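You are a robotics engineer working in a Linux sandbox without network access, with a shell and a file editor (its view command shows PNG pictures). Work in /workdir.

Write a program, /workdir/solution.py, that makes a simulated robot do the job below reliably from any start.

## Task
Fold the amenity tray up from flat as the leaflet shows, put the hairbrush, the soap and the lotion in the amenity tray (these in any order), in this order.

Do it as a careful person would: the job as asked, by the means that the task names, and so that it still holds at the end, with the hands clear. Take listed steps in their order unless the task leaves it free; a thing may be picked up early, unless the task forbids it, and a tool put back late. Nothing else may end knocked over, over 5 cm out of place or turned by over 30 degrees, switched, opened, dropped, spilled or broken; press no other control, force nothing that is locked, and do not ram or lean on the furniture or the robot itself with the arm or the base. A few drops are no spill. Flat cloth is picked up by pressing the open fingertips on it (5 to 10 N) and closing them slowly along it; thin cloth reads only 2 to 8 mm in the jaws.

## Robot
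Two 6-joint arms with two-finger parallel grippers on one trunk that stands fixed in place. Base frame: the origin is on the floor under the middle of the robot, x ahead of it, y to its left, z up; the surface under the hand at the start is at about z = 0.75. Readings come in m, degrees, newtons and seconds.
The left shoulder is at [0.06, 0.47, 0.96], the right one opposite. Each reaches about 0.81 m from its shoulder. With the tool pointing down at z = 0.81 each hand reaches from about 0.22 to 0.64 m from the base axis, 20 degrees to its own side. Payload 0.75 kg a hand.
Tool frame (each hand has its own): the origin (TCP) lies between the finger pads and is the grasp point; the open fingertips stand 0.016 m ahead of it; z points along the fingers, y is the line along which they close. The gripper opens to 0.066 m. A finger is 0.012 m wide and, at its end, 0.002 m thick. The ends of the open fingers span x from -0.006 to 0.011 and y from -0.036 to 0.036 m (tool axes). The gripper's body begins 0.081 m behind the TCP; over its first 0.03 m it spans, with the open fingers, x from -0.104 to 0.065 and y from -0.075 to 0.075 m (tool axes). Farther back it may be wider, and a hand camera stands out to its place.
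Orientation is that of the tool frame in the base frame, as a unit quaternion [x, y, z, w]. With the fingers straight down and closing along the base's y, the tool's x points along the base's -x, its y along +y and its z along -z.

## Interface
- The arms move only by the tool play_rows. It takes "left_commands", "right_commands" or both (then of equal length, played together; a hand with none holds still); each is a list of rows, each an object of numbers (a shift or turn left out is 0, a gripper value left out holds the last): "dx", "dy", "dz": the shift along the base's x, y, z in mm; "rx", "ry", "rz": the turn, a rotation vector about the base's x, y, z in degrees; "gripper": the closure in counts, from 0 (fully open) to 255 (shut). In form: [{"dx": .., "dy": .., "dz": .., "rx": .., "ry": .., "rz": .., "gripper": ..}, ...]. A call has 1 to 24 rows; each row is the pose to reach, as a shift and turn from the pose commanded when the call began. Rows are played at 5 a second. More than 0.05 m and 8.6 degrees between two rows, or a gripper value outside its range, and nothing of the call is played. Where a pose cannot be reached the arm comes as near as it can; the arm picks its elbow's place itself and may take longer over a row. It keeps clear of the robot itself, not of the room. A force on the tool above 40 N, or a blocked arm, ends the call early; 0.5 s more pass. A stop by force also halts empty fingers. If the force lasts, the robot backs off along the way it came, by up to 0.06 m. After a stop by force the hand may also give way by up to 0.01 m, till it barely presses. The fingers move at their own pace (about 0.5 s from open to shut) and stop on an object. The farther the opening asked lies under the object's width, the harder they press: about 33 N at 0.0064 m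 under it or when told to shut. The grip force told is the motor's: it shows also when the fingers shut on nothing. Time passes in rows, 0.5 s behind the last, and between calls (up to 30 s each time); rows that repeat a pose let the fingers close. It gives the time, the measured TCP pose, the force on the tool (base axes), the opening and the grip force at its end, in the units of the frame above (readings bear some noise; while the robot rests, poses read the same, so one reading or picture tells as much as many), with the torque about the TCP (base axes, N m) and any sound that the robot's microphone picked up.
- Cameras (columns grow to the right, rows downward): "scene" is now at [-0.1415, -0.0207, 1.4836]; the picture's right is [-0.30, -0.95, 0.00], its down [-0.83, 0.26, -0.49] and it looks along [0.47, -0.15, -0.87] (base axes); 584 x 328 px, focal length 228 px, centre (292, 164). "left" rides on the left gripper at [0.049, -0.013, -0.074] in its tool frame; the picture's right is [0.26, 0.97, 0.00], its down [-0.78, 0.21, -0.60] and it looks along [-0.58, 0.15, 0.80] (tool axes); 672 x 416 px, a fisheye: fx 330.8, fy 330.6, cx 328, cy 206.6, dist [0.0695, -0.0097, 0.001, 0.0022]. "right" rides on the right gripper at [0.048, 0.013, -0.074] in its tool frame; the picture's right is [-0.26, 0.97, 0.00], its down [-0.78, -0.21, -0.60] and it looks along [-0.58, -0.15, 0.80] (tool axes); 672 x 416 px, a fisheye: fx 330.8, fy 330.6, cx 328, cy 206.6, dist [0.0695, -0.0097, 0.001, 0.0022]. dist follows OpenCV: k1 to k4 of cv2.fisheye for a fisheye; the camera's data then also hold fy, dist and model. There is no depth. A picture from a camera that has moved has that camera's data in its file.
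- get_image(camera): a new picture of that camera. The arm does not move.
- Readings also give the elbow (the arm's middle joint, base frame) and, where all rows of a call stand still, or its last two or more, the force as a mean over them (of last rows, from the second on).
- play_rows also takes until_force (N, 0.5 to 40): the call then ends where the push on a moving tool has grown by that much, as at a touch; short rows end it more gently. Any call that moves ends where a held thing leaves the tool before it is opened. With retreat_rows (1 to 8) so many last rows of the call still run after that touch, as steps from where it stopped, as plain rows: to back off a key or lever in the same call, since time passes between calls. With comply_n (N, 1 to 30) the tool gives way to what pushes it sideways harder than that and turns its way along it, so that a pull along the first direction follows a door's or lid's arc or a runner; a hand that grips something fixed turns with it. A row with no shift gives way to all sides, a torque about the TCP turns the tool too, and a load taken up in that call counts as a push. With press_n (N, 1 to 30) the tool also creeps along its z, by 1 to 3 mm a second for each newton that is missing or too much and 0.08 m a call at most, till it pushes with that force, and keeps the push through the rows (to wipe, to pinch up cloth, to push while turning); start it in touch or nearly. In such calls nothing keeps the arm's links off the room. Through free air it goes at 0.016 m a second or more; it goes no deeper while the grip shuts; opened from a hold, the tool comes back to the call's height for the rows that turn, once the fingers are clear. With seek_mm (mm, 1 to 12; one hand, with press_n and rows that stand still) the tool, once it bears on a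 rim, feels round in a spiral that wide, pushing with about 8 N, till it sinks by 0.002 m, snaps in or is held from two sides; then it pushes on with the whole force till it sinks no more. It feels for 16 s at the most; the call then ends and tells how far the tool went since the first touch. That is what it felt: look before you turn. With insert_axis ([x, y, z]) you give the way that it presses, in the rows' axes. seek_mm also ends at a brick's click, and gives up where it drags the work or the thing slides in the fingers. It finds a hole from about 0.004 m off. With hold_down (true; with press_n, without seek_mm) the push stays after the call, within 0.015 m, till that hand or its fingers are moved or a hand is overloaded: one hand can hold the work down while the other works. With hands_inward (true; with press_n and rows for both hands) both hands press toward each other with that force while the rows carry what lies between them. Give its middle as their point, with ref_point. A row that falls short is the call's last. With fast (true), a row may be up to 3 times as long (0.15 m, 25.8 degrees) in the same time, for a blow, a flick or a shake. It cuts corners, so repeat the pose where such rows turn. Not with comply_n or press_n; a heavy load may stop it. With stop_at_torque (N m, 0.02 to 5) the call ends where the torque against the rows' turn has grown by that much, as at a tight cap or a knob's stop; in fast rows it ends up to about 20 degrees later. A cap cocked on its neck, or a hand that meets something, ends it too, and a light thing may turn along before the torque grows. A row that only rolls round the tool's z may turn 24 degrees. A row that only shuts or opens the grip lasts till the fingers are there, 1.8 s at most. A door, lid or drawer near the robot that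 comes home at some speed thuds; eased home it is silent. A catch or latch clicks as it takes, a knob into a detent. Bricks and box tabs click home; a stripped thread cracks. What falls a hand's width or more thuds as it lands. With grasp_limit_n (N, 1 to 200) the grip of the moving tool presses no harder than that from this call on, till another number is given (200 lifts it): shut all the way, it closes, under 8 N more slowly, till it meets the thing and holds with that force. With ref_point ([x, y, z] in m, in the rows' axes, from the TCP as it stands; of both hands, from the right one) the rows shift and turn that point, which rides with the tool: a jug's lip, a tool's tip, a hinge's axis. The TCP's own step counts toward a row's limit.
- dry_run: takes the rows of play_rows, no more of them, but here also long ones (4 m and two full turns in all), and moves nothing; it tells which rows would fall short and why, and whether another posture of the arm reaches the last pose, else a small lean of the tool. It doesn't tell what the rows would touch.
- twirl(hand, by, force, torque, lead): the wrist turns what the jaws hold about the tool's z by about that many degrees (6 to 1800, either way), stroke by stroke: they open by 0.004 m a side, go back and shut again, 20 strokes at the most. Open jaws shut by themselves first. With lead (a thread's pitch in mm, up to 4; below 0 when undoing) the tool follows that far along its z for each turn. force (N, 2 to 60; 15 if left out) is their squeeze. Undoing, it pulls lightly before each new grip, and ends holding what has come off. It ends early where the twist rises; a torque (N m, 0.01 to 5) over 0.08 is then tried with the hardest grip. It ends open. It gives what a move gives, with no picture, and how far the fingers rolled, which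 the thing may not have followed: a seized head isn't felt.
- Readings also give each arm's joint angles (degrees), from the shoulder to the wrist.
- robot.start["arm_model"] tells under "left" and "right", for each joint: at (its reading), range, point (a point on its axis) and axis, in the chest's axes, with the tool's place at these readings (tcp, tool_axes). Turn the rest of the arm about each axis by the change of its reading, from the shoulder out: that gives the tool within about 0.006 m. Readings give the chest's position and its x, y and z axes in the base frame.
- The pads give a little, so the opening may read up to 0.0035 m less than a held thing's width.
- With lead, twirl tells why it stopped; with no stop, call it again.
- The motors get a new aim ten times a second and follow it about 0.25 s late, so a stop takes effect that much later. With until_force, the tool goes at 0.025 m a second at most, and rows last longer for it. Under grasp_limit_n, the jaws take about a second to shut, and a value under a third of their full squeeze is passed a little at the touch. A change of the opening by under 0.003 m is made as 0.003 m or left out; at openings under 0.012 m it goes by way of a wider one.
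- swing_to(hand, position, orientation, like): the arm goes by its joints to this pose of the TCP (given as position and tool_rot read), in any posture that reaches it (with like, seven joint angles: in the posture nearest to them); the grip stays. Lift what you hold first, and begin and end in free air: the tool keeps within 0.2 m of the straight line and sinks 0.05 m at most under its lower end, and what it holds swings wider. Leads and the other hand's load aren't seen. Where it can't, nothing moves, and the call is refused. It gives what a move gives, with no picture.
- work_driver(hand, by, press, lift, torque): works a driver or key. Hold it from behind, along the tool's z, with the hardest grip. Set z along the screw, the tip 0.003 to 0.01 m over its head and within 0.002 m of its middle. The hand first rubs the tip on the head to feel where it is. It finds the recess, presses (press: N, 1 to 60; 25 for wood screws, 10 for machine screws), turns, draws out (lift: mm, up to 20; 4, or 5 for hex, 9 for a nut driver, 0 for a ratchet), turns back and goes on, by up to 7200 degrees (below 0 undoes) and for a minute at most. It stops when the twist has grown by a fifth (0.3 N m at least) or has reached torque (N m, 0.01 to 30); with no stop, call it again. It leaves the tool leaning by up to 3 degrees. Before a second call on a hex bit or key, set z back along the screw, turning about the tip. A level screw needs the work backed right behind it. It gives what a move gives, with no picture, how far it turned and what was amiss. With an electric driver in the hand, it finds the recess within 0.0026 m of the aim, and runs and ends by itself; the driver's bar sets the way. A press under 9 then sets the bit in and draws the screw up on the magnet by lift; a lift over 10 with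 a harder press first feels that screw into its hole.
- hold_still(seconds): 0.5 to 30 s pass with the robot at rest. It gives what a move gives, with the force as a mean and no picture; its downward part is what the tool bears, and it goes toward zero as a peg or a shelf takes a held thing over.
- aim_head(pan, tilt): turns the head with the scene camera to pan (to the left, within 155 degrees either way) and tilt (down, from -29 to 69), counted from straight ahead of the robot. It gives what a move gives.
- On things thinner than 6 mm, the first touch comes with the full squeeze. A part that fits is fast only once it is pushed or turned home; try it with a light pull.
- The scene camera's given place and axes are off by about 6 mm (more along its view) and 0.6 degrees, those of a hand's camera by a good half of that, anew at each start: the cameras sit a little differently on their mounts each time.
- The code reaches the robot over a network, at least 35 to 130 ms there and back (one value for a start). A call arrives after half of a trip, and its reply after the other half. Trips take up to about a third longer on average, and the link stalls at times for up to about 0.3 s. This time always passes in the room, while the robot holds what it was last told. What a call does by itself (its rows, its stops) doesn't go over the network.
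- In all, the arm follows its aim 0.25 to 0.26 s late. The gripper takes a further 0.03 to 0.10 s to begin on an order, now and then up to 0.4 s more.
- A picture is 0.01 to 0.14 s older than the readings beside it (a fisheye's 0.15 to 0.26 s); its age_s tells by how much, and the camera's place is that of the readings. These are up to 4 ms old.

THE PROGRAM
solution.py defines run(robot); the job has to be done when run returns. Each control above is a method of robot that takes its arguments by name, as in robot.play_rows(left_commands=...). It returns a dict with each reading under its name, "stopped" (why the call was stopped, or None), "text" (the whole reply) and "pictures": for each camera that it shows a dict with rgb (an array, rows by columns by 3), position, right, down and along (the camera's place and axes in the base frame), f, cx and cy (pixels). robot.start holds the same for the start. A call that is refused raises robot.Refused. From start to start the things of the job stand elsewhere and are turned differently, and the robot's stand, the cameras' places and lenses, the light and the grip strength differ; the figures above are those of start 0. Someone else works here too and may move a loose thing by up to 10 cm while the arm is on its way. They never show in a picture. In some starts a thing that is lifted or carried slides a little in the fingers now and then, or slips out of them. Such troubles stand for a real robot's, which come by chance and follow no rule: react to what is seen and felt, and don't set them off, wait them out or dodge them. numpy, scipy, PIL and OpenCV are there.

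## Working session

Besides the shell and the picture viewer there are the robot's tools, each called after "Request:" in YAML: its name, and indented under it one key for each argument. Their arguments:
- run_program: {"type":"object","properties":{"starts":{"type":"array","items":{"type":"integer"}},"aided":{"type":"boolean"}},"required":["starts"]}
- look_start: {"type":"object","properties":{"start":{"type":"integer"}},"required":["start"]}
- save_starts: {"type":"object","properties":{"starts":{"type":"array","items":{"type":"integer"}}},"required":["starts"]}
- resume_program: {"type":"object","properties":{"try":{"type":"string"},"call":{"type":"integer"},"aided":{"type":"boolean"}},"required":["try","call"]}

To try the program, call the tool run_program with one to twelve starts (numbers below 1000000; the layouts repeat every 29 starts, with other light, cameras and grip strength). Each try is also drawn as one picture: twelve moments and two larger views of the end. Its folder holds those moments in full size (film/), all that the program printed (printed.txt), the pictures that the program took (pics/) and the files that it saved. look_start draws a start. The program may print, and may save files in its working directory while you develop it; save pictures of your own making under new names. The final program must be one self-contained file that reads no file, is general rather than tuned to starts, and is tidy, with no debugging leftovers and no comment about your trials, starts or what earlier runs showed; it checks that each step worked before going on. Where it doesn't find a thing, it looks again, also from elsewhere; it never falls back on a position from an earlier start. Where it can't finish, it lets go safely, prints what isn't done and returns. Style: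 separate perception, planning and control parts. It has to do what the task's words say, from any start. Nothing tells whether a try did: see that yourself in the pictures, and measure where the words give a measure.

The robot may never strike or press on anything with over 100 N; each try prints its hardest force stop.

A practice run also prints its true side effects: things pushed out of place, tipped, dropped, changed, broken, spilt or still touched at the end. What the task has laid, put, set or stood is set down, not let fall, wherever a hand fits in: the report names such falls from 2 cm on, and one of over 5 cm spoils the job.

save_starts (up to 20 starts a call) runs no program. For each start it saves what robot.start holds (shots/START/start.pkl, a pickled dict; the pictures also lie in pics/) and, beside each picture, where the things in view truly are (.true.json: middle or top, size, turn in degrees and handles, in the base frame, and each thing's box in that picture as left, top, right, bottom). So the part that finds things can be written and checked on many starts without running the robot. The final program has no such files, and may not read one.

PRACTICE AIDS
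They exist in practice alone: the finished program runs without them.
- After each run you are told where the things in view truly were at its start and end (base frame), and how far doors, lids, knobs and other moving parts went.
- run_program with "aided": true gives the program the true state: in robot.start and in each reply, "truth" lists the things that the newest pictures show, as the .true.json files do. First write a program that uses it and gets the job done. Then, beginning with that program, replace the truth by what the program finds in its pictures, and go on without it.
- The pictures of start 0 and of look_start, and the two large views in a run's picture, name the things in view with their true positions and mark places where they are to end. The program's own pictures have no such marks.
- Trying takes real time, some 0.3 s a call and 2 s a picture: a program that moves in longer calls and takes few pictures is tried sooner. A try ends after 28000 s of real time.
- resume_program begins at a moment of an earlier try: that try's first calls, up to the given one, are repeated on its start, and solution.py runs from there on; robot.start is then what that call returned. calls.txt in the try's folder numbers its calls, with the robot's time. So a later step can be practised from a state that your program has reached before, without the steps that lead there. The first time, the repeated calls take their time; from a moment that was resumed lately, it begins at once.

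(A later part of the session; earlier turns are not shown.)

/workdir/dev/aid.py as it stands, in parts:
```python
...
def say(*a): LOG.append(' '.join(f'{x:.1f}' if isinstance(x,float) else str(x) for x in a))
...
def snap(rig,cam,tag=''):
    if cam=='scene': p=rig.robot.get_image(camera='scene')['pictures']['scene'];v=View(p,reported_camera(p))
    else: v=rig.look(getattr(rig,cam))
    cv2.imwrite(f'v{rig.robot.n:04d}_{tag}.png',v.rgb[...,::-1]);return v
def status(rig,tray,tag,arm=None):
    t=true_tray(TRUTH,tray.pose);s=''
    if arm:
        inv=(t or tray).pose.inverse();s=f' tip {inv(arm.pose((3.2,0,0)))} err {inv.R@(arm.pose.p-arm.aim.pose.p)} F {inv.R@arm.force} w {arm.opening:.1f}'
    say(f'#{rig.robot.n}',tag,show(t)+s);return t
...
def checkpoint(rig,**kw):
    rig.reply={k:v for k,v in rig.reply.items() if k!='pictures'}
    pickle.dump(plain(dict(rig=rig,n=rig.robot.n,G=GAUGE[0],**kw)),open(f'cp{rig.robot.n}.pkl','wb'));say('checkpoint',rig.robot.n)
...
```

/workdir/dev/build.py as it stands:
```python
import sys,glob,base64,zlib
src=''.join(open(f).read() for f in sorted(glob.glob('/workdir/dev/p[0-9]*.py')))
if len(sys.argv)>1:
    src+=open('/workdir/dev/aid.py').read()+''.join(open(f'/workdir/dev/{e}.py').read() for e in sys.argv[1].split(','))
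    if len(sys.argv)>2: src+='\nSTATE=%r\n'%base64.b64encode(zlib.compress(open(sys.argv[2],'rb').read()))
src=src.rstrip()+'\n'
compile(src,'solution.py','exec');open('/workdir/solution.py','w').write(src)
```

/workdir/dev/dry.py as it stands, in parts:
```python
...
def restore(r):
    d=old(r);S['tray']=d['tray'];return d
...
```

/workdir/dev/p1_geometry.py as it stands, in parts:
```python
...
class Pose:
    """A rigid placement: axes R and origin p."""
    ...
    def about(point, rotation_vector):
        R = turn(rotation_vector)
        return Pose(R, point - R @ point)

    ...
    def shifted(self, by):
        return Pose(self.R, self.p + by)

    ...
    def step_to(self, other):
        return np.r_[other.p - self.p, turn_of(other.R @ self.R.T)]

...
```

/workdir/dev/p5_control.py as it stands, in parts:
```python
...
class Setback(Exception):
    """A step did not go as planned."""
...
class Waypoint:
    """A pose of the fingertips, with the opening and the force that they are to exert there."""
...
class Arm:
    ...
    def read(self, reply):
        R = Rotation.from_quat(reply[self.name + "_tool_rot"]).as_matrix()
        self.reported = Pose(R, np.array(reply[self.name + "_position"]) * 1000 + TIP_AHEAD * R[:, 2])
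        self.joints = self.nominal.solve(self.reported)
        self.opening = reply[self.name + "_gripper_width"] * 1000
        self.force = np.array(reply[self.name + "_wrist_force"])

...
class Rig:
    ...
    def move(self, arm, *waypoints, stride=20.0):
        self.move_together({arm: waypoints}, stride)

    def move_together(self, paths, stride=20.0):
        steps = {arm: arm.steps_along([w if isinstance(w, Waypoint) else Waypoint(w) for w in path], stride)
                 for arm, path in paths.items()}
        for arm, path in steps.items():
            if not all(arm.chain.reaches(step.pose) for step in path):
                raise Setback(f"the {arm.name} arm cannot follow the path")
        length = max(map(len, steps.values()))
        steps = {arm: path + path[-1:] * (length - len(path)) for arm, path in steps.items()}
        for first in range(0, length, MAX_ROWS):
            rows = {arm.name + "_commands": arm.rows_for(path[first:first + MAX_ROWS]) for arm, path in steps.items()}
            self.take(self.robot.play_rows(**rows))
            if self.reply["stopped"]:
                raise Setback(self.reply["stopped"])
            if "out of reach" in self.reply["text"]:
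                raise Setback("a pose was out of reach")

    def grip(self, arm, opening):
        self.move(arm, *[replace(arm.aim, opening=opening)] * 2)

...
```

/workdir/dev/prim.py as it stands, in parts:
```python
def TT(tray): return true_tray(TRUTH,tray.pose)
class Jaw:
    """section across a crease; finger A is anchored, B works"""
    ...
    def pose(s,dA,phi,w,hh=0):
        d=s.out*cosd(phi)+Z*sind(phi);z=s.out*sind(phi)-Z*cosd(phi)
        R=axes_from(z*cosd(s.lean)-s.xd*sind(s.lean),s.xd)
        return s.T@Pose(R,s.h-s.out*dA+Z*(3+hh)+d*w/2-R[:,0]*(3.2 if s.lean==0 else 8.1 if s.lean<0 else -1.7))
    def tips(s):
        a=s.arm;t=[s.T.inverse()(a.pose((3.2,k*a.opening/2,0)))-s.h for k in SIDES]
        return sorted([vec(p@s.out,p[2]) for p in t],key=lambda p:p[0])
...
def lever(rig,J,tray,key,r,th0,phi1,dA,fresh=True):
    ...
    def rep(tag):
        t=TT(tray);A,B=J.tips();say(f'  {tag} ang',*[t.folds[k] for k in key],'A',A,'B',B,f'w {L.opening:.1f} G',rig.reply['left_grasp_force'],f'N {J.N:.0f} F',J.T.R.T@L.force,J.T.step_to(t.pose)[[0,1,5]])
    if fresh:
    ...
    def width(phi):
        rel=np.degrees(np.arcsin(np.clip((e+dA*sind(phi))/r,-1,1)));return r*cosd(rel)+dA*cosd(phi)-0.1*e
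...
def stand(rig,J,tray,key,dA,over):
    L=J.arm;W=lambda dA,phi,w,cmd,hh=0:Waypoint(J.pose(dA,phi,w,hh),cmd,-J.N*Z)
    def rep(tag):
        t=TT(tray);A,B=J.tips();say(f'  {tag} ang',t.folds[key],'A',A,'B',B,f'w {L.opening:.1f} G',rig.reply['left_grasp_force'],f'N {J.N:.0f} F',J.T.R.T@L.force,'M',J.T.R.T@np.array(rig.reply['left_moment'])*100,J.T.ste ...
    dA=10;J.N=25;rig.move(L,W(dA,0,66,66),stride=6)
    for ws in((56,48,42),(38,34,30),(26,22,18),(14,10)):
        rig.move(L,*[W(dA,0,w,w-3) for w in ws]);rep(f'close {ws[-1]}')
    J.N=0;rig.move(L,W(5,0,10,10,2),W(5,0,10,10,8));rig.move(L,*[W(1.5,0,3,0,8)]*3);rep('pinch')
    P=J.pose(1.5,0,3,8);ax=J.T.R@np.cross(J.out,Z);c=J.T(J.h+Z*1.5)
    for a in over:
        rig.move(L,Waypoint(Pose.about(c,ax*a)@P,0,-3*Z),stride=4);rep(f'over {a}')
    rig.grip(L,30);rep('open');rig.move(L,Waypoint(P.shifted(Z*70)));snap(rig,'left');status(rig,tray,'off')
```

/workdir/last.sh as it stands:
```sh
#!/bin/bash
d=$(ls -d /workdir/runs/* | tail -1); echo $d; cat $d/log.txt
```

Request:
resume_program:
  try: "020_start22"
  call: 59
  aided: true

```text
start 22: the program ran to its end; ended at 150 s after 25 calls; force stops 0; side effects: amenity is still touched; picture: runs/023_start22/film.png
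truly, at the start (base frame, m): amenity tray middle [0.337, 0.013, 0.751], turned 85.0 degrees; hairbrush middle [0.303, -0.313, 0.768], turned -116.0 degrees; amenity tray inside top [0.333, 0.013, 0.753], turned 85.0 degrees; soap middle [0.395, -0.314, 0.769], turned -116.0 degrees; lotion middle [0.355, -0.394, 0.795], turned -116.0 degrees; amenity tray front wall middle [0.42, 0.006, 0.751], turned to -0.0 degrees (shut 90.0, open 0.0); amenity tray back wall middle [0.255, 0.02, 0.751], turned to -0.0 degrees (shut 90.0, open 0.0); amenity tray right outer wall middle [0.347, 0.135, 0.751], turned to 0.0 degrees (shut 90.0, open 0.0); amenity tray left outer wall middle [0.328, -0.109, 0.751], turned to 0.0 degrees (shut 90.0, open 0.0); amenity tray right front ear middle [0.429, 0.127, 0.751], turned to 0.0 degrees (shut 90.0, open 0.0); amenity tray right wall top middle [0.349, 0.162, 0.751], turned to -0.0 degrees (shut 90.0, open 0.0); amenity tray left front ear middle [0.409, -0.114, 0.751], turned to -0.0 degrees (shut 90.0, open 0.0); amenity tray right back ear middle [0.266, 0.14, 0.751], turned to -0.0 degrees (shut 90.0, open 0.0); amenity tray left wall top middle [0.325, -0.136, 0.751], turned to -0.0 degrees (shut 90.0, open 0.0); amenity tray left back ear middle [0.246, -0.101, 0.751], turned to 0.0 degrees (shut 90.0, open 0.0); toiletries board middle [0.346, -0.334, 0.754], turned -116.0 degrees
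truly, at the end (base frame, m): amenity tray middle [0.328, 0.141, 0.752], turned 86.0 degrees; hairbrush middle [0.303, -0.313, 0.768], turned -116.0 degrees; amenity tray inside top [0.324, 0.142, 0.753], turned 86.0 degrees; soap middle [0.395, -0.314, 0.769], turned -116.0 degrees; lotion middle [0.355, -0.394, 0.795], turned -116.0 degrees; amenity tray front wall middle [0.41, 0.136, 0.76], turned to 21.9 degrees (shut 90.0, open 0.0); amenity tray right front ear middle [0.416, 0.257, 0.76], turned to 0.0 degrees (shut 90.0, open 0.0); amenity tray right outer wall middle [0.336, 0.264, 0.752], turned to 0.1 degrees (shut 90.0, open 0.0); amenity tray left front ear middle [0.401, 0.016, 0.76], turned to 0.0 degrees (shut 90.0, open 0.0); amenity tray back wall middle [0.245, 0.147, 0.752], turned to 0.0 degrees (shut 90.0, open 0.0); amenity tray left outer wall middle [0.321, 0.019, 0.752], turned to 0.2 degrees (shut 90.0, open 0.0); amenity tray right inner wall middle [0.339, 0.315, 0.763], turned to 28.1 degrees (shut 90.0, open 0.0); left desk drawer middle [0.416, 0.235, 0.628], slid to 0.0 (shut 0.0, open 0.36); amenity tray left wall top middle [0.319, -0.008, 0.752], turned to 0.0 degrees (shut 90.0, open 0.0); amenity tray right back ear middle [0.254, 0.267, 0.752], turned to 0.0 degrees (shut 90.0, open 0.0); amenity tray left back ear middle [0.239, 0.026, 0.752], turned to 0.1 degrees (shut 90.0, open 0.0)
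truly, parts that move: amenity tray front wall turns from 90 (shut) to 0 (open) degrees: -0 at the start, -0 to 48.8 on the way, 21.9 at the end; amenity tray back wall turns from 90 (shut) to 0 (open) degrees: -0 at the start, -0 to -0 on the way, 0 at the end; amenity tray right outer wall turns from 90 (shut) to 0 (open) degrees: 0 at the start, 0 to 0.1 on the way, 0.1 at the end; amenity tray left outer wall turns from 90 (shut) to 0 (open) degrees: 0 at the start, 0 to 0.2 on the way, 0.2 at the end; amenity tray right front ear turns from 90 (shut) to 0 (open) degrees: 0 at the start, 0 to 0 on the way, 0 at the end; amenity tray right wall top turns from 90 (shut) to 0 (open) degrees: -0 at the start, -0 to 0.2 on the way, 0.1 at the end; amenity tray left front ear turns from 90 (shut) to 0 (open) degrees: -0 at the start, -0 to -0 on the way, 0 at the end; amenity tray right back ear turns from 90 (shut) to 0 (open) degrees: -0 at the start, -0 to -0 on the way, 0 at the end
```

```bash
cd /workdir; ./last.sh | cut -c1-220
```

```text
/workdir/runs/023_start22
('wall', -1)
  shut ang 0.1 A [-8.6  3.9] B [48.8  1.2] w 57.4 G 8.5 N 36 F [ 1.7 -0.8 27.6] [0.3 0.1 0. ]
  phi 0 ang 3.4 A [-8.9  3.8] B [48.5  3.8] w 57.4 G 12.2 N 42 F [-3.5 -5.7 22.9] [0.3 0.1 0.1]
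  phi 4 ang 7.9 A [-8.9  3.9] B [48.1  7.6] w 57.1 G 11.6 N 42 F [-4.  -5.5 23.3] [0.3 0.1 0.1]
  phi 16 ang 22.2 A [-8.8  4.2] B [45.4 19.4] w 56.3 G 9.9 N 42 F [-4.  -6.9 24.3] [0.3 0.2 0.1]
  phi 28 ang 7.5 A [-7.9  4.5] B [35.9 27.2] w 49.3 G 0.1 N 33 F [-2.2 -2.9 18.9] [0.5 0.4 0.2]
  phi 40 ang 7.5 A [-7.2  5.1] B [29.8 35.4] w 47.9 G 0.1 N 33 F [ 3.3  2.2 29.3] [0.5 0.4 0.2]
  back ang 7.5 A [-14.3   4. ] B [51.1  0.8] w 65.5 G 0.0 N 0 F [3.5 5.2 4.5] [-2.   0.9  0.3]
checkpoint 75
  shut ang 7.5 A [-8.6  3.9] B [46.5  1.1] w 55.2 G 4.6 N 28 F [ 2.8  4.  22.7] [-1.   0.6  0.3]
  phi 0 ang 11.5 A [-5.9  3.8] B [46.2  4.1] w 52.1 G 8.6 N 28 F [-2.  -5.  14.1] [-1.1  0.6  0.3]
  phi 4 ang 15.6 A [-5.9  3.9] B [46.   7.6] w 52.1 G 8.3 N 28 F [-5.6 -6.1 12.9] [-1.2  0.7  0.4]
  phi 16 ang 28.2 A [-6.   4.1] B [42.5 17.8] w 50.4 G 4.6 N 28 F [-4.4 -5.9 12.4] [-2.5  0.8  0.6]
  phi 28 ang 37.7 A [-5.9  4.9] B [36.7 27.3] w 48.2 G 4.1 N 28 F [-3.3 -4.5 14. ] [-4.3  1.1  1. ]
  phi 40 ang 48.8 A [-3.8  5.3] B [31.8 35.2] w 46.5 G 6.1 N 28 F [ 0.2 -2.6 24.8] [-4.3  1.1  0.9]
  #84 stopped in row 2 (left hand): the held thing left the tool; the commanded pose is now the measured one
^^^^^^
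  File "solution.py", line 848, in experiment
    if TT(tray).folds[key]<38: J.T=TT(tray).pose;checkpoint(rig,tray=tray);dA=lever(rig,J,tray,[key],47.5,TT(tray).folds[key],40,dA,False)
                                                                              ~~~~~^^^^^^^^^^^^^^^^^^^^^^^^^^^^^^^^^^^^^^^^^^^^^^^^^^^^^^^
  File "solution.py", line 827, in lever
    J.N=8;rig.move(L,W(dA,phi1,width(phi1),None));w=width(phi1);rig.move(L,*[W(dA,phi1,x,x) for x in np.linspace(w,66,4)[1:]])
          ~~~~~~~~^^^^^^^^^^^^^^^^^^^^^^^^^^^^^^^
  File "solution.py", line 668, in move
    self.move_together({arm: waypoints}, stride)
    ~~~~~~~~~~~~~~~~~~^^^^^^^^^^^^^^^^^^^^^^^^^^
  File "solution.py", line 682, in move_together
    raise Setback(self.reply["stopped"])
<run_path>.Setback: stopped in row 2 (left hand): the held thing left the tool; the commanded pose is now the measured one
```

```bash
cd /workdir
python3 - <<'EOF'
s=open('/workdir/dev/prim.py').read()
s=s.replace("J.N=8;rig.move(L,W(dA,phi1,width(phi1),None));w=width(phi1);rig.move(L,*[W(dA,phi1,x,x) for x in np.linspace(w,66,4)[1:]])","w=width(phi1);rig.move(L,W(dA,phi1,w+2,w+3),stride=30);J.N=5;rig.move(L,W(dA,phi1,w+6,w+6),W(dA,phi1,66,66))")
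s=s.replace("dA=10;J.N=25;","dA=10;J.N=22;")
open('/workdir/dev/prim.py','w').write(s)
s=open('/workdir/dev/p5_control.py').read()
s=s.replace("""            if self.reply["stopped"]:
                raise Setback(self.reply["stopped"])
""","""            if self.reply["stopped"]:
                for arm in steps:
                    arm.commanded = arm.reported
                    arm.aim = Waypoint(arm.pose, arm.aim.opening)
                raise Setback(self.reply["stopped"])
""")
open('/workdir/dev/p5_control.py','w').write(s)
EOF
cat > dev/x10.py <<'EOF'
def experiment(robot):
    d=restore(robot);rig,tray=d['rig'],d['tray'];L=rig.left;side=-1
    key=('wall',side);J=Jaw(L,TT(tray).pose,Y*side*59+X*20,Y*side,X);dA=15
    for k in range(3):
        if TT(tray).folds[key]<34: J.T=TT(tray).pose;dA=lever(rig,J,tray,[key],47.5,TT(tray).folds[key],42,dA,False);checkpoint(rig,tray=tray)
    J.T=TT(tray).pose
    stand(rig,J,tray,key,dA,(15,30,45,60,45,30,15,0,-15,-25));checkpoint(rig,tray=tray)
EOF
python3 dev/build.py prim,x10 runs/023_start22/cp75.pkl; python3 dev/dry.py
```

```text
dry ok
```

Request:
resume_program:
  try: "023_start22"
  call: 75
  aided: true

```text
start 22: the program ran to its end; ended at 192 s after 37 calls; force stops 0; side effects: amenity is still touched; amenity front is still touched; picture: runs/024_start22/film.png
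truly, at the start (base frame, m): amenity tray middle [0.337, 0.013, 0.751], turned 85.0 degrees; hairbrush middle [0.303, -0.313, 0.768], turned -116.0 degrees; amenity tray inside top [0.333, 0.013, 0.753], turned 85.0 degrees; soap middle [0.395, -0.314, 0.769], turned -116.0 degrees; lotion middle [0.355, -0.394, 0.795], turned -116.0 degrees; amenity tray front wall middle [0.42, 0.006, 0.751], turned to -0.0 degrees (shut 90.0, open 0.0); amenity tray back wall middle [0.255, 0.02, 0.751], turned to -0.0 degrees (shut 90.0, open 0.0); amenity tray right outer wall middle [0.347, 0.135, 0.751], turned to 0.0 degrees (shut 90.0, open 0.0); amenity tray left outer wall middle [0.328, -0.109, 0.751], turned to 0.0 degrees (shut 90.0, open 0.0); amenity tray right front ear middle [0.429, 0.127, 0.751], turned to 0.0 degrees (shut 90.0, open 0.0); amenity tray right wall top middle [0.349, 0.162, 0.751], turned to -0.0 degrees (shut 90.0, open 0.0); amenity tray left front ear middle [0.409, -0.114, 0.751], turned to -0.0 degrees (shut 90.0, open 0.0); amenity tray right back ear middle [0.266, 0.14, 0.751], turned to -0.0 degrees (shut 90.0, open 0.0); amenity tray left wall top middle [0.325, -0.136, 0.751], turned to -0.0 degrees (shut 90.0, open 0.0); amenity tray left back ear middle [0.246, -0.101, 0.751], turned to 0.0 degrees (shut 90.0, open 0.0); toiletries board middle [0.346, -0.334, 0.754], turned -116.0 degrees
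truly, at the end (base frame, m): amenity tray middle [0.306, 0.147, 0.752], turned 89.0 degrees; hairbrush middle [0.303, -0.313, 0.768], turned -116.0 degrees; amenity tray inside top [0.302, 0.147, 0.753], turned 89.0 degrees; soap middle [0.395, -0.314, 0.769], turned -116.0 degrees; lotion middle [0.355, -0.394, 0.795], turned -116.0 degrees; amenity tray front wall middle [0.369, 0.147, 0.775], turned to 79.2 degrees (shut 90.0, open 0.0); amenity tray right front ear middle [0.37, 0.267, 0.774], turned to -0.0 degrees (shut 90.0, open 0.0); amenity tray right outer wall middle [0.307, 0.27, 0.752], turned to 0.1 degrees (shut 90.0, open 0.0); amenity tray left front ear middle [0.368, 0.026, 0.774], turned to 0.0 degrees (shut 90.0, open 0.0); amenity tray back wall middle [0.222, 0.148, 0.752], turned to 0.0 degrees (shut 90.0, open 0.0); amenity tray right wall top middle [0.307, 0.297, 0.752], turned to 0.1 degrees (shut 90.0, open 0.0); amenity tray left outer wall middle [0.304, 0.025, 0.752], turned to 0.0 degrees (shut 90.0, open 0.0); left desk drawer middle [0.416, 0.235, 0.628], slid to 0.0 (shut 0.0, open 0.36); amenity tray right inner wall middle [0.307, 0.321, 0.763], turned to 28.0 degrees (shut 90.0, open 0.0); amenity tray left wall top middle [0.304, -0.003, 0.752], turned to -0.0 degrees (shut 90.0, open 0.0); amenity tray right back ear middle [0.225, 0.269, 0.752], turned to 0.0 degrees (shut 90.0, open 0.0)
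truly, parts that move: amenity tray front wall turns from 90 (shut) to 0 (open) degrees: -0 at the start, -0 to 79.2 on the way, 79.2 at the end; amenity tray back wall turns from 90 (shut) to 0 (open) degrees: -0 at the start, -0 to -0 on the way, 0 at the end; amenity tray right outer wall turns from 90 (shut) to 0 (open) degrees: 0 at the start, 0 to 0.1 on the way, 0.1 at the end; amenity tray left outer wall turns from 90 (shut) to 0 (open) degrees: 0 at the start, 0 to 0.2 on the way, 0 at the end; amenity tray right front ear turns from 90 (shut) to 0 (open) degrees: 0 at the start, 0 to 0 on the way, -0 at the end; amenity tray right wall top turns from 90 (shut) to 0 (open) degrees: -0 at the start, -0 to 0.2 on the way, 0.1 at the end; amenity tray left front ear turns from 90 (shut) to 0 (open) degrees: -0 at the start, -0 to -0 on the way, 0 at the end; amenity tray right back ear turns from 90 (shut) to 0 (open) degrees: -0 at the start, -0 to -0 on the way, 0 at the end
```

```bash
cd /workdir; ./last.sh | cut -c1-220
```

```text
/workdir/runs/024_start22
  shut ang 7.6 A [-7.9  3.6] B [47.   0.8] w 54.9 G 4.8 N 28 F [ 3.2  2.7 21.7] [-1.   0.5  0.2]
  phi 0 ang 11.5 A [-5.6  4. ] B [46.2  4.2] w 51.8 G 8.0 N 28 F [-2.7 -4.9 13.8] [-1.3  0.5  0.2]
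  phi 4 ang 15.8 A [-5.6  4. ] B [45.8  7.7] w 51.5 G 7.7 N 28 F [-3.6 -6.3 13.5] [-1.3  0.5  0.2]
  phi 17 ang 27.0 A [-6.5  4.2] B [41.  18.2] w 49.6 G 3.7 N 28 F [-3.9 -5.8 12.6] [-4.2  1.   0.9]
  phi 29 ang 40.3 A [-5.8  4.7] B [36.6 28.1] w 48.4 G 4.9 N 28 F [-2.4 -3.7 14.2] [-4.2  1.   0.9]
  phi 42 ang 47.6 A [-4.6  5.4] B [29.6 35.7] w 45.6 G 3.7 N 28 F [ 0.5 -1.4 25. ] [-6.4  1.6  1.1]
  back ang 19.9 A [-14.5   4.4] B [51.  1.] w 65.5 G 0.1 N 0 F [4.6 5.1 4.4] [-9.6  1.8  1.4]
checkpoint 86
  shut ang 19.9 A [-8.3  3.7] B [40.9  0.9] w 49.3 G 0.1 N 28 F [ 2.8  5.6 23.8] [-2.9  1.3  0.5]
  phi 0 ang 23.3 A [-6.8  3.9] B [40.   3.5] w 46.8 G 9.9 N 28 F [-2.1 -3.1 14.5] [-3.2  1.4  0.5]
  phi 4 ang 27.8 A [-6.7  3.9] B [39.7  6.7] w 46.5 G 9.7 N 28 F [-1.8 -3.  15.8] [-3.2  1.4  0.4]
  phi 17 ang 42.3 A [-6.5  4.1] B [37. 17.] w 45.4 G 6.8 N 28 F [-3.2 -3.5 14.3] [-3.1  1.3  0.4]
  phi 29 ang 55.0 A [-4.9  4.7] B [32.3 25.4] w 42.6 G 4.8 N 28 F [-3.  -2.9 15.2] [-4.1  1.5  0.5]
  phi 42 ang 65.2 A [-3.2  5.4] B [27.2 32.3] w 40.6 G 8.4 N 28 F [ 2.2  0.6 26.4] [-5.2  1.8  0.5]
  back ang 30.6 A [-14.6   4.3] B [50.8  1.2] w 65.5 G 0.0 N 0 F [3.9 5.6 4.5] [-7.6  1.9  0.7]
checkpoint 97
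  shut ang 30.8 A [-8.1  4. ] B [38.4  1.7] w 46.5 G 5.4 N 28 F [ 2.1  1.  23.7] [-0.8  0.3  0.1]
  phi 0 ang 35.8 A [-5.   3.9] B [36.7  4. ] w 41.7 G 6.7 N 28 F [-2.6 -4.5 13.4] [-1.3  0.3  0.2]
  phi 4 ang 40.3 A [-5.1  3.7] B [36.2  6.6] w 41.4 G 5.1 N 28 F [-3.8 -5.7 13.6] [-1.2  0.4  0.2]
  phi 17 ang 54.4 A [-5.   4.1] B [31.  14.6] w 37.5 G 2.3 N 28 F [-4.3 -4.3 13.8] [-3.9  0.9  0.7]
  phi 29 ang 67.7 A [-4.   4.9] B [27.3 22.2] w 35.8 G 2.7 N 28 F [-2.  -4.5 13.2] [-3.9  0.9  0.7]
  phi 42 ang 79.2 A [-3.3  5.5] B [22.4 28. ] w 34.2 G 8.3 N 28 F [ 2.9 -1.2 25.4] [-4.9  0.9  0.6]
  back ang 38.6 A [-14.    4.4] B [51.1  1.1] w 65.2 G 0.1 N 0 F [4.1 4.2 4.4] [-9.   1.6  1.1]
checkpoint 108
  close 42 ang 41.4 A [-4.6  3.8] B [35.2  4. ] w 39.8 G 2.0 N 22 F [-3.8 -5.3  8.8] M [19.  -1.7 -8. ] [0.2 1.3 0.3] 0
  close 30 ang 53.9 A [-3.8  3.9] B [22.5  4.1] w 26.3 G 2.3 N 22 F [-2.7 -4.3  9.7] M [21.9  8.3  7. ] [-4.1  2.3  0.3] 0
  #112 stopped in row 3 (left hand): the held thing left the tool; the commanded pose is now the measured one
Traceback (most recent call last):
  File "solution.py", line 770, in run
    try: experiment(Spy(robot))
         ~~~~~~~~~~^^^^^^^^^^^^
  File "solution.py", line 850, in experiment
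    stand(rig,J,tray,key,dA,(15,30,45,60,45,30,15,0,-15,-25));checkpoint(rig,tray=tray)
    ~~~~~^^^^^^^^^^^^^^^^^^^^^^^^^^^^^^^^^^^^^^^^^^^^^^^^^^^^
  File "solution.py", line 838, in stand
    rig.move(L,*[W(dA,0,w,w-3) for w in ws]);rep(f'close {ws[-1]}')
    ~~~~~~~~^^^^^^^^^^^^^^^^^^^^^^^^^^^^^^^^
  File "solution.py", line 668, in move
    self.move_together({arm: waypoints}, stride)
    ~~~~~~~~~~~~~~~~~~^^^^^^^^^^^^^^^^^^^^^^^^^^
  File "solution.py", line 685, in move_together
    raise Setback(self.reply["stopped"])
<run_path>.Setback: stopped in row 3 (left hand): the held thing left the tool; the commanded pose is now the measured one
```

```bash
cd /workdir
cat > dev/x11.py <<'EOF'
def experiment(robot):
    d=restore(robot);rig,tray=d['rig'],d['tray'];L=rig.left;side=-1
    key=('wall',side);J=Jaw(L,TT(tray).pose,Y*side*59+X*20,Y*side,X)
    W=lambda dA,phi,w,cmd,hh=0:Waypoint(J.pose(dA,phi,w,hh),cmd,-J.N*Z)
    def rep(tag):
        t=TT(tray);A,B=J.tips();say(f'  {tag} ang',t.folds[key],'A',A,'B',B,f'w {L.opening:.1f} G',rig.reply['left_grasp_force'],f'F',J.T.R.T@L.force,'M',J.T.R.T@np.array(rig.reply['left_moment'])*100,J.T.step_to(t.pose)[[0,1,5]],t.tilt)
    J.N=0;rig.move(L,W(14,0,66,66,3),W(8,0,48,48,3));J.N=16;rig.move(L,W(8,0,48,48),stride=8);rep('down')
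    rig.grip(L,0);rep('shut');J.T=TT(tray).pose
    J.N=0;rig.move(L,W(1.5,0,3,0,0),W(1.5,0,3,0,2));rig.grip(L,12);rig.move(L,W(1.5,0,3,12,10));rig.grip(L,0);rep('pinch');snap(rig,'left');J.T=TT(tray).pose
    checkpoint(rig,tray=tray)
    P=J.pose(1.5,0,3,10);ax=J.T.R@np.cross(J.out,Z);c=J.T(J.h+Z*1.5);at=0
    for a in (15,30,40,50,58,45,30,15,0):
        rig.move(L,*[Waypoint(Pose.about(c,ax*b)@P,0,-3*Z) for b in np.linspace(at,a,4)[1:]],stride=5);rep(f'over {a}');at=a
    rig.grip(L,40);rep('open');rig.move(L,Waypoint(P.shifted(Z*70)));snap(rig,'left');status(rig,tray,'off');checkpoint(rig,tray=tray)
EOF
python3 dev/build.py prim,x11 runs/024_start22/cp108.pkl; python3 dev/dry.py
```

```text
dry ok
```

Request:
resume_program:
  try: "024_start22"
  call: 108
  aided: true

```text
start 22: the program ran to its end; ended at 206 s after 13 calls; force stops 1, the hardest at 40 N; side effects: amenity is still touched; amenity front is still touched; picture: runs/025_start22/film.png
truly, at the start (base frame, m): amenity tray middle [0.337, 0.013, 0.751], turned 85.0 degrees; hairbrush middle [0.303, -0.313, 0.768], turned -116.0 degrees; amenity tray inside top [0.333, 0.013, 0.753], turned 85.0 degrees; soap middle [0.395, -0.314, 0.769], turned -116.0 degrees; lotion middle [0.355, -0.394, 0.795], turned -116.0 degrees; amenity tray front wall middle [0.42, 0.006, 0.751], turned to -0.0 degrees (shut 90.0, open 0.0); amenity tray back wall middle [0.255, 0.02, 0.751], turned to -0.0 degrees (shut 90.0, open 0.0); amenity tray right outer wall middle [0.347, 0.135, 0.751], turned to 0.0 degrees (shut 90.0, open 0.0); amenity tray left outer wall middle [0.328, -0.109, 0.751], turned to 0.0 degrees (shut 90.0, open 0.0); amenity tray right front ear middle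 [0.429, 0.127, 0.751], turned to 0.0 degrees (shut 90.0, open 0.0); amenity tray right wall top middle [0.349, 0.162, 0.751], turned to -0.0 degrees (shut 90.0, open 0.0); amenity tray left front ear middle [0.409, -0.114, 0.751], turned to -0.0 degrees (shut 90.0, open 0.0); amenity tray right back ear middle [0.266, 0.14, 0.751], turned to -0.0 degrees (shut 90.0, open 0.0); amenity tray left wall top middle [0.325, -0.136, 0.751], turned to -0.0 degrees (shut 90.0, open 0.0); amenity tray left back ear middle [0.246, -0.101, 0.751], turned to 0.0 degrees (shut 90.0, open 0.0); toiletries board middle [0.346, -0.334, 0.754], turned -116.0 degrees
truly, at the end (base frame, m): amenity tray middle [0.306, 0.141, 0.754], turned 88.0 degrees; hairbrush middle [0.303, -0.313, 0.768], turned -116.0 degrees; amenity tray inside top [0.302, 0.141, 0.755], turned 88.0 degrees; soap middle [0.395, -0.314, 0.769], turned -116.0 degrees; lotion middle [0.355, -0.394, 0.795], turned -116.0 degrees; amenity tray front wall middle [0.353, 0.139, 0.776], turned to 119.3 degrees (shut 90.0, open 0.0); amenity tray right front ear middle [0.358, 0.259, 0.775], turned to -0.0 degrees (shut 90.0, open 0.0); amenity tray right outer wall middle [0.311, 0.263, 0.754], turned to 0.6 degrees (shut 90.0, open 0.0); amenity tray back wall middle [0.223, 0.144, 0.751], turned to 2.1 degrees (shut 90.0, open 0.0); amenity tray left front ear middle [0.349, 0.018, 0.775], turned to 0.0 degrees (shut 90.0, open 0.0); amenity tray left outer wall middle [0.302, 0.018, 0.754], turned to 0.5 degrees (shut 90.0, open 0.0); amenity tray right inner wall middle [0.313, 0.314, 0.766], turned to 27.9 degrees (shut 90.0, open 0.0); amenity tray right back ear middle [0.229, 0.264, 0.752], turned to 0.2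 degrees (shut 90.0, open 0.0); amenity tray left wall top middle [0.301, -0.009, 0.754], turned to -0.0 degrees (shut 90.0, open 0.0); left desk drawer middle [0.416, 0.235, 0.628], slid to 0.0 (shut 0.0, open 0.36); amenity tray left back ear middle [0.22, 0.023, 0.752], turned to 0.2 degrees (shut 90.0, open 0.0)
truly, parts that move: amenity tray front wall turns from 90 (shut) to 0 (open) degrees: -0 at the start, -0 to 119.3 on the way, 119.3 at the end; amenity tray back wall turns from 90 (shut) to 0 (open) degrees: -0 at the start, -0 to 3.6 on the way, 2.1 at the end; amenity tray right outer wall turns from 90 (shut) to 0 (open) degrees: 0 at the start, 0 to 0.6 on the way, 0.6 at the end; amenity tray left outer wall turns from 90 (shut) to 0 (open) degrees: 0 at the start, 0 to 0.5 on the way, 0.5 at the end; amenity tray right front ear turns from 90 (shut) to 0 (open) degrees: 0 at the start, 0 to 0 on the way, -0 at the end; amenity tray right wall top turns from 90 (shut) to 0 (open) degrees: -0 at the start, -0 to -0 on the way, -0 at the end; amenity tray left front ear turns from 90 (shut) to 0 (open) degrees: -0 at the start, -0 to -0 on the way, 0 at the end; amenity tray right back ear turns from 90 (shut) to 0 (open) degrees: -0 at the start, -0 to 0.2 on the way, 0.2 at the end
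```

```bash
cd /workdir; ./last.sh | cut -c1-220
```

```text
/workdir/runs/025_start22
  down ang 38.6 A [-8.2  3.9] B [40.2  3.9] w 48.4 G 0.2 F [ 1.3  0.7 19. ] M [52.   2.8 -9. ] [ 2.3  0.3 -0.2] 0
  shut ang 83.7 A [6.9 3.6] B [9.7 3.6] w 2.8 G 21.2 F [ 2.2  4.3 22.9] M [ 42.3 -22.4  -4. ] [ 6.9 -1.8 -0.4] 0
  pinch ang 78.0 A [-1.6 15.9] B [ 2.3 15.9] w 3.9 G 4.2 F [ 0.6 -0.3  0.2] M [10.1 -4.8 -2. ] [-1.5 -1.2 -0.1] 5
checkpoint 116
  over 15 ang 93.7 A [-5.3 12.4] B [-1.5 13.4] w 3.9 G 3.5 F [-3.3 -2.8 -0.4] M [27.9  2.7 11. ] [-5.5 -1.1  0.1] 4
  over 30 ang 108.6 A [-7.1 10.7] B [-3.7 12.6] w 3.9 G 16.0 F [0.4 0.2 5.6] M [ 79.4 -17.1  -7. ] [-7.6 -0.5 -0. ] 3
  over 40 ang 114.5 A [-7.6 12.4] B [-2.7 16.5] w 6.4 G 21.1 F [-1.5  0.2 12.8] M [139.  -81.7  14. ] [-8.  -0.7 -0.3] 4
  over 50 ang 117.8 A [-8.2 10.2] B [-0.4 19.6] w 12.3 G 21.0 F [-0.9 -1.  13.8] M [137.2 -46.7  -1. ] [-8.1 -0.9 -0.5] 2
  #121 stops so far: 1, the hardest at 40 N | stopped in row 3 (left hand): the force on the tool passed its limit at 40 N (the readings are from after the stop); the commanded pose is now the measured one
Traceback (most recent call last):
  File "solution.py", line 770, in run
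    try: experiment(Spy(robot))
         ~~~~~~~~~~^^^^^^^^^^^^
  File "solution.py", line 856, in experiment
    rig.move(L,*[Waypoint(Pose.about(c,ax*b)@P,0,-3*Z) for b in np.linspace(at,a,4)[1:]],stride=5);rep(f'over {a}');at=a
    ~~~~~~~~^^^^^^^^^^^^^^^^^^^^^^^^^^^^^^^^^^^^^^^^^^^^^^^^^^^^^^^^^^^^^^^^^^^^^^^^^^^^^^^^^^^^^^
  File "solution.py", line 668, in move
    self.move_together({arm: waypoints}, stride)
    ~~~~~~~~~~~~~~~~~~^^^^^^^^^^^^^^^^^^^^^^^^^^
  File "solution.py", line 685, in move_together
    raise Setback(self.reply["stopped"])
<run_path>.Setback: stopped in row 3 (left hand): the force on the tool passed its limit at 40 N (the readings are from after the stop); the commanded pose is now the measured one
```

```bash
cd /workdir; ls; ls dev runs; wc -l dev/*.py
```

```text
dev
last.sh
pics
pics.sh
runs
shots
solution.py
start0
tmp
dev:
aid.py
base0.py
build.py
cal0.py
dry.py
p1_geometry.py
p2_tray.py
p3_perception.py
p5_control.py
prim.py
x1.py
x10.py
x11.py
x2.py
x3.py
x4.py
x5.py
x6.py
x7.py
x8.py
x9.py

runs:
003_start22
004_start22
004_start51
005_start22
006_start22
007_start22
008_start22
009_start22
010_start22
011_start22
012_start22
013_start22
014_start22
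015_start22
016_start22
017_start22
018_start22
019_start22
020_start22
021_start22
022_start22
023_start22
024_start22
025_start22
  101 dev/aid.py
    9 dev/base0.py
    7 dev/build.py
   57 dev/cal0.py
   27 dev/dry.py
  231 dev/p1_geometry.py
  104 dev/p2_tray.py
  222 dev/p3_perception.py
  141 dev/p5_control.py
   44 dev/prim.py
   10 dev/x1.py
    7 dev/x10.py
   14 dev/x11.py
   21 dev/x2.py
   14 dev/x3.py
   15 dev/x4.py
   18 dev/x5.py
   26 dev/x6.py
   27 dev/x7.py
   25 dev/x8.py
   10 dev/x9.py
 1130 total
```

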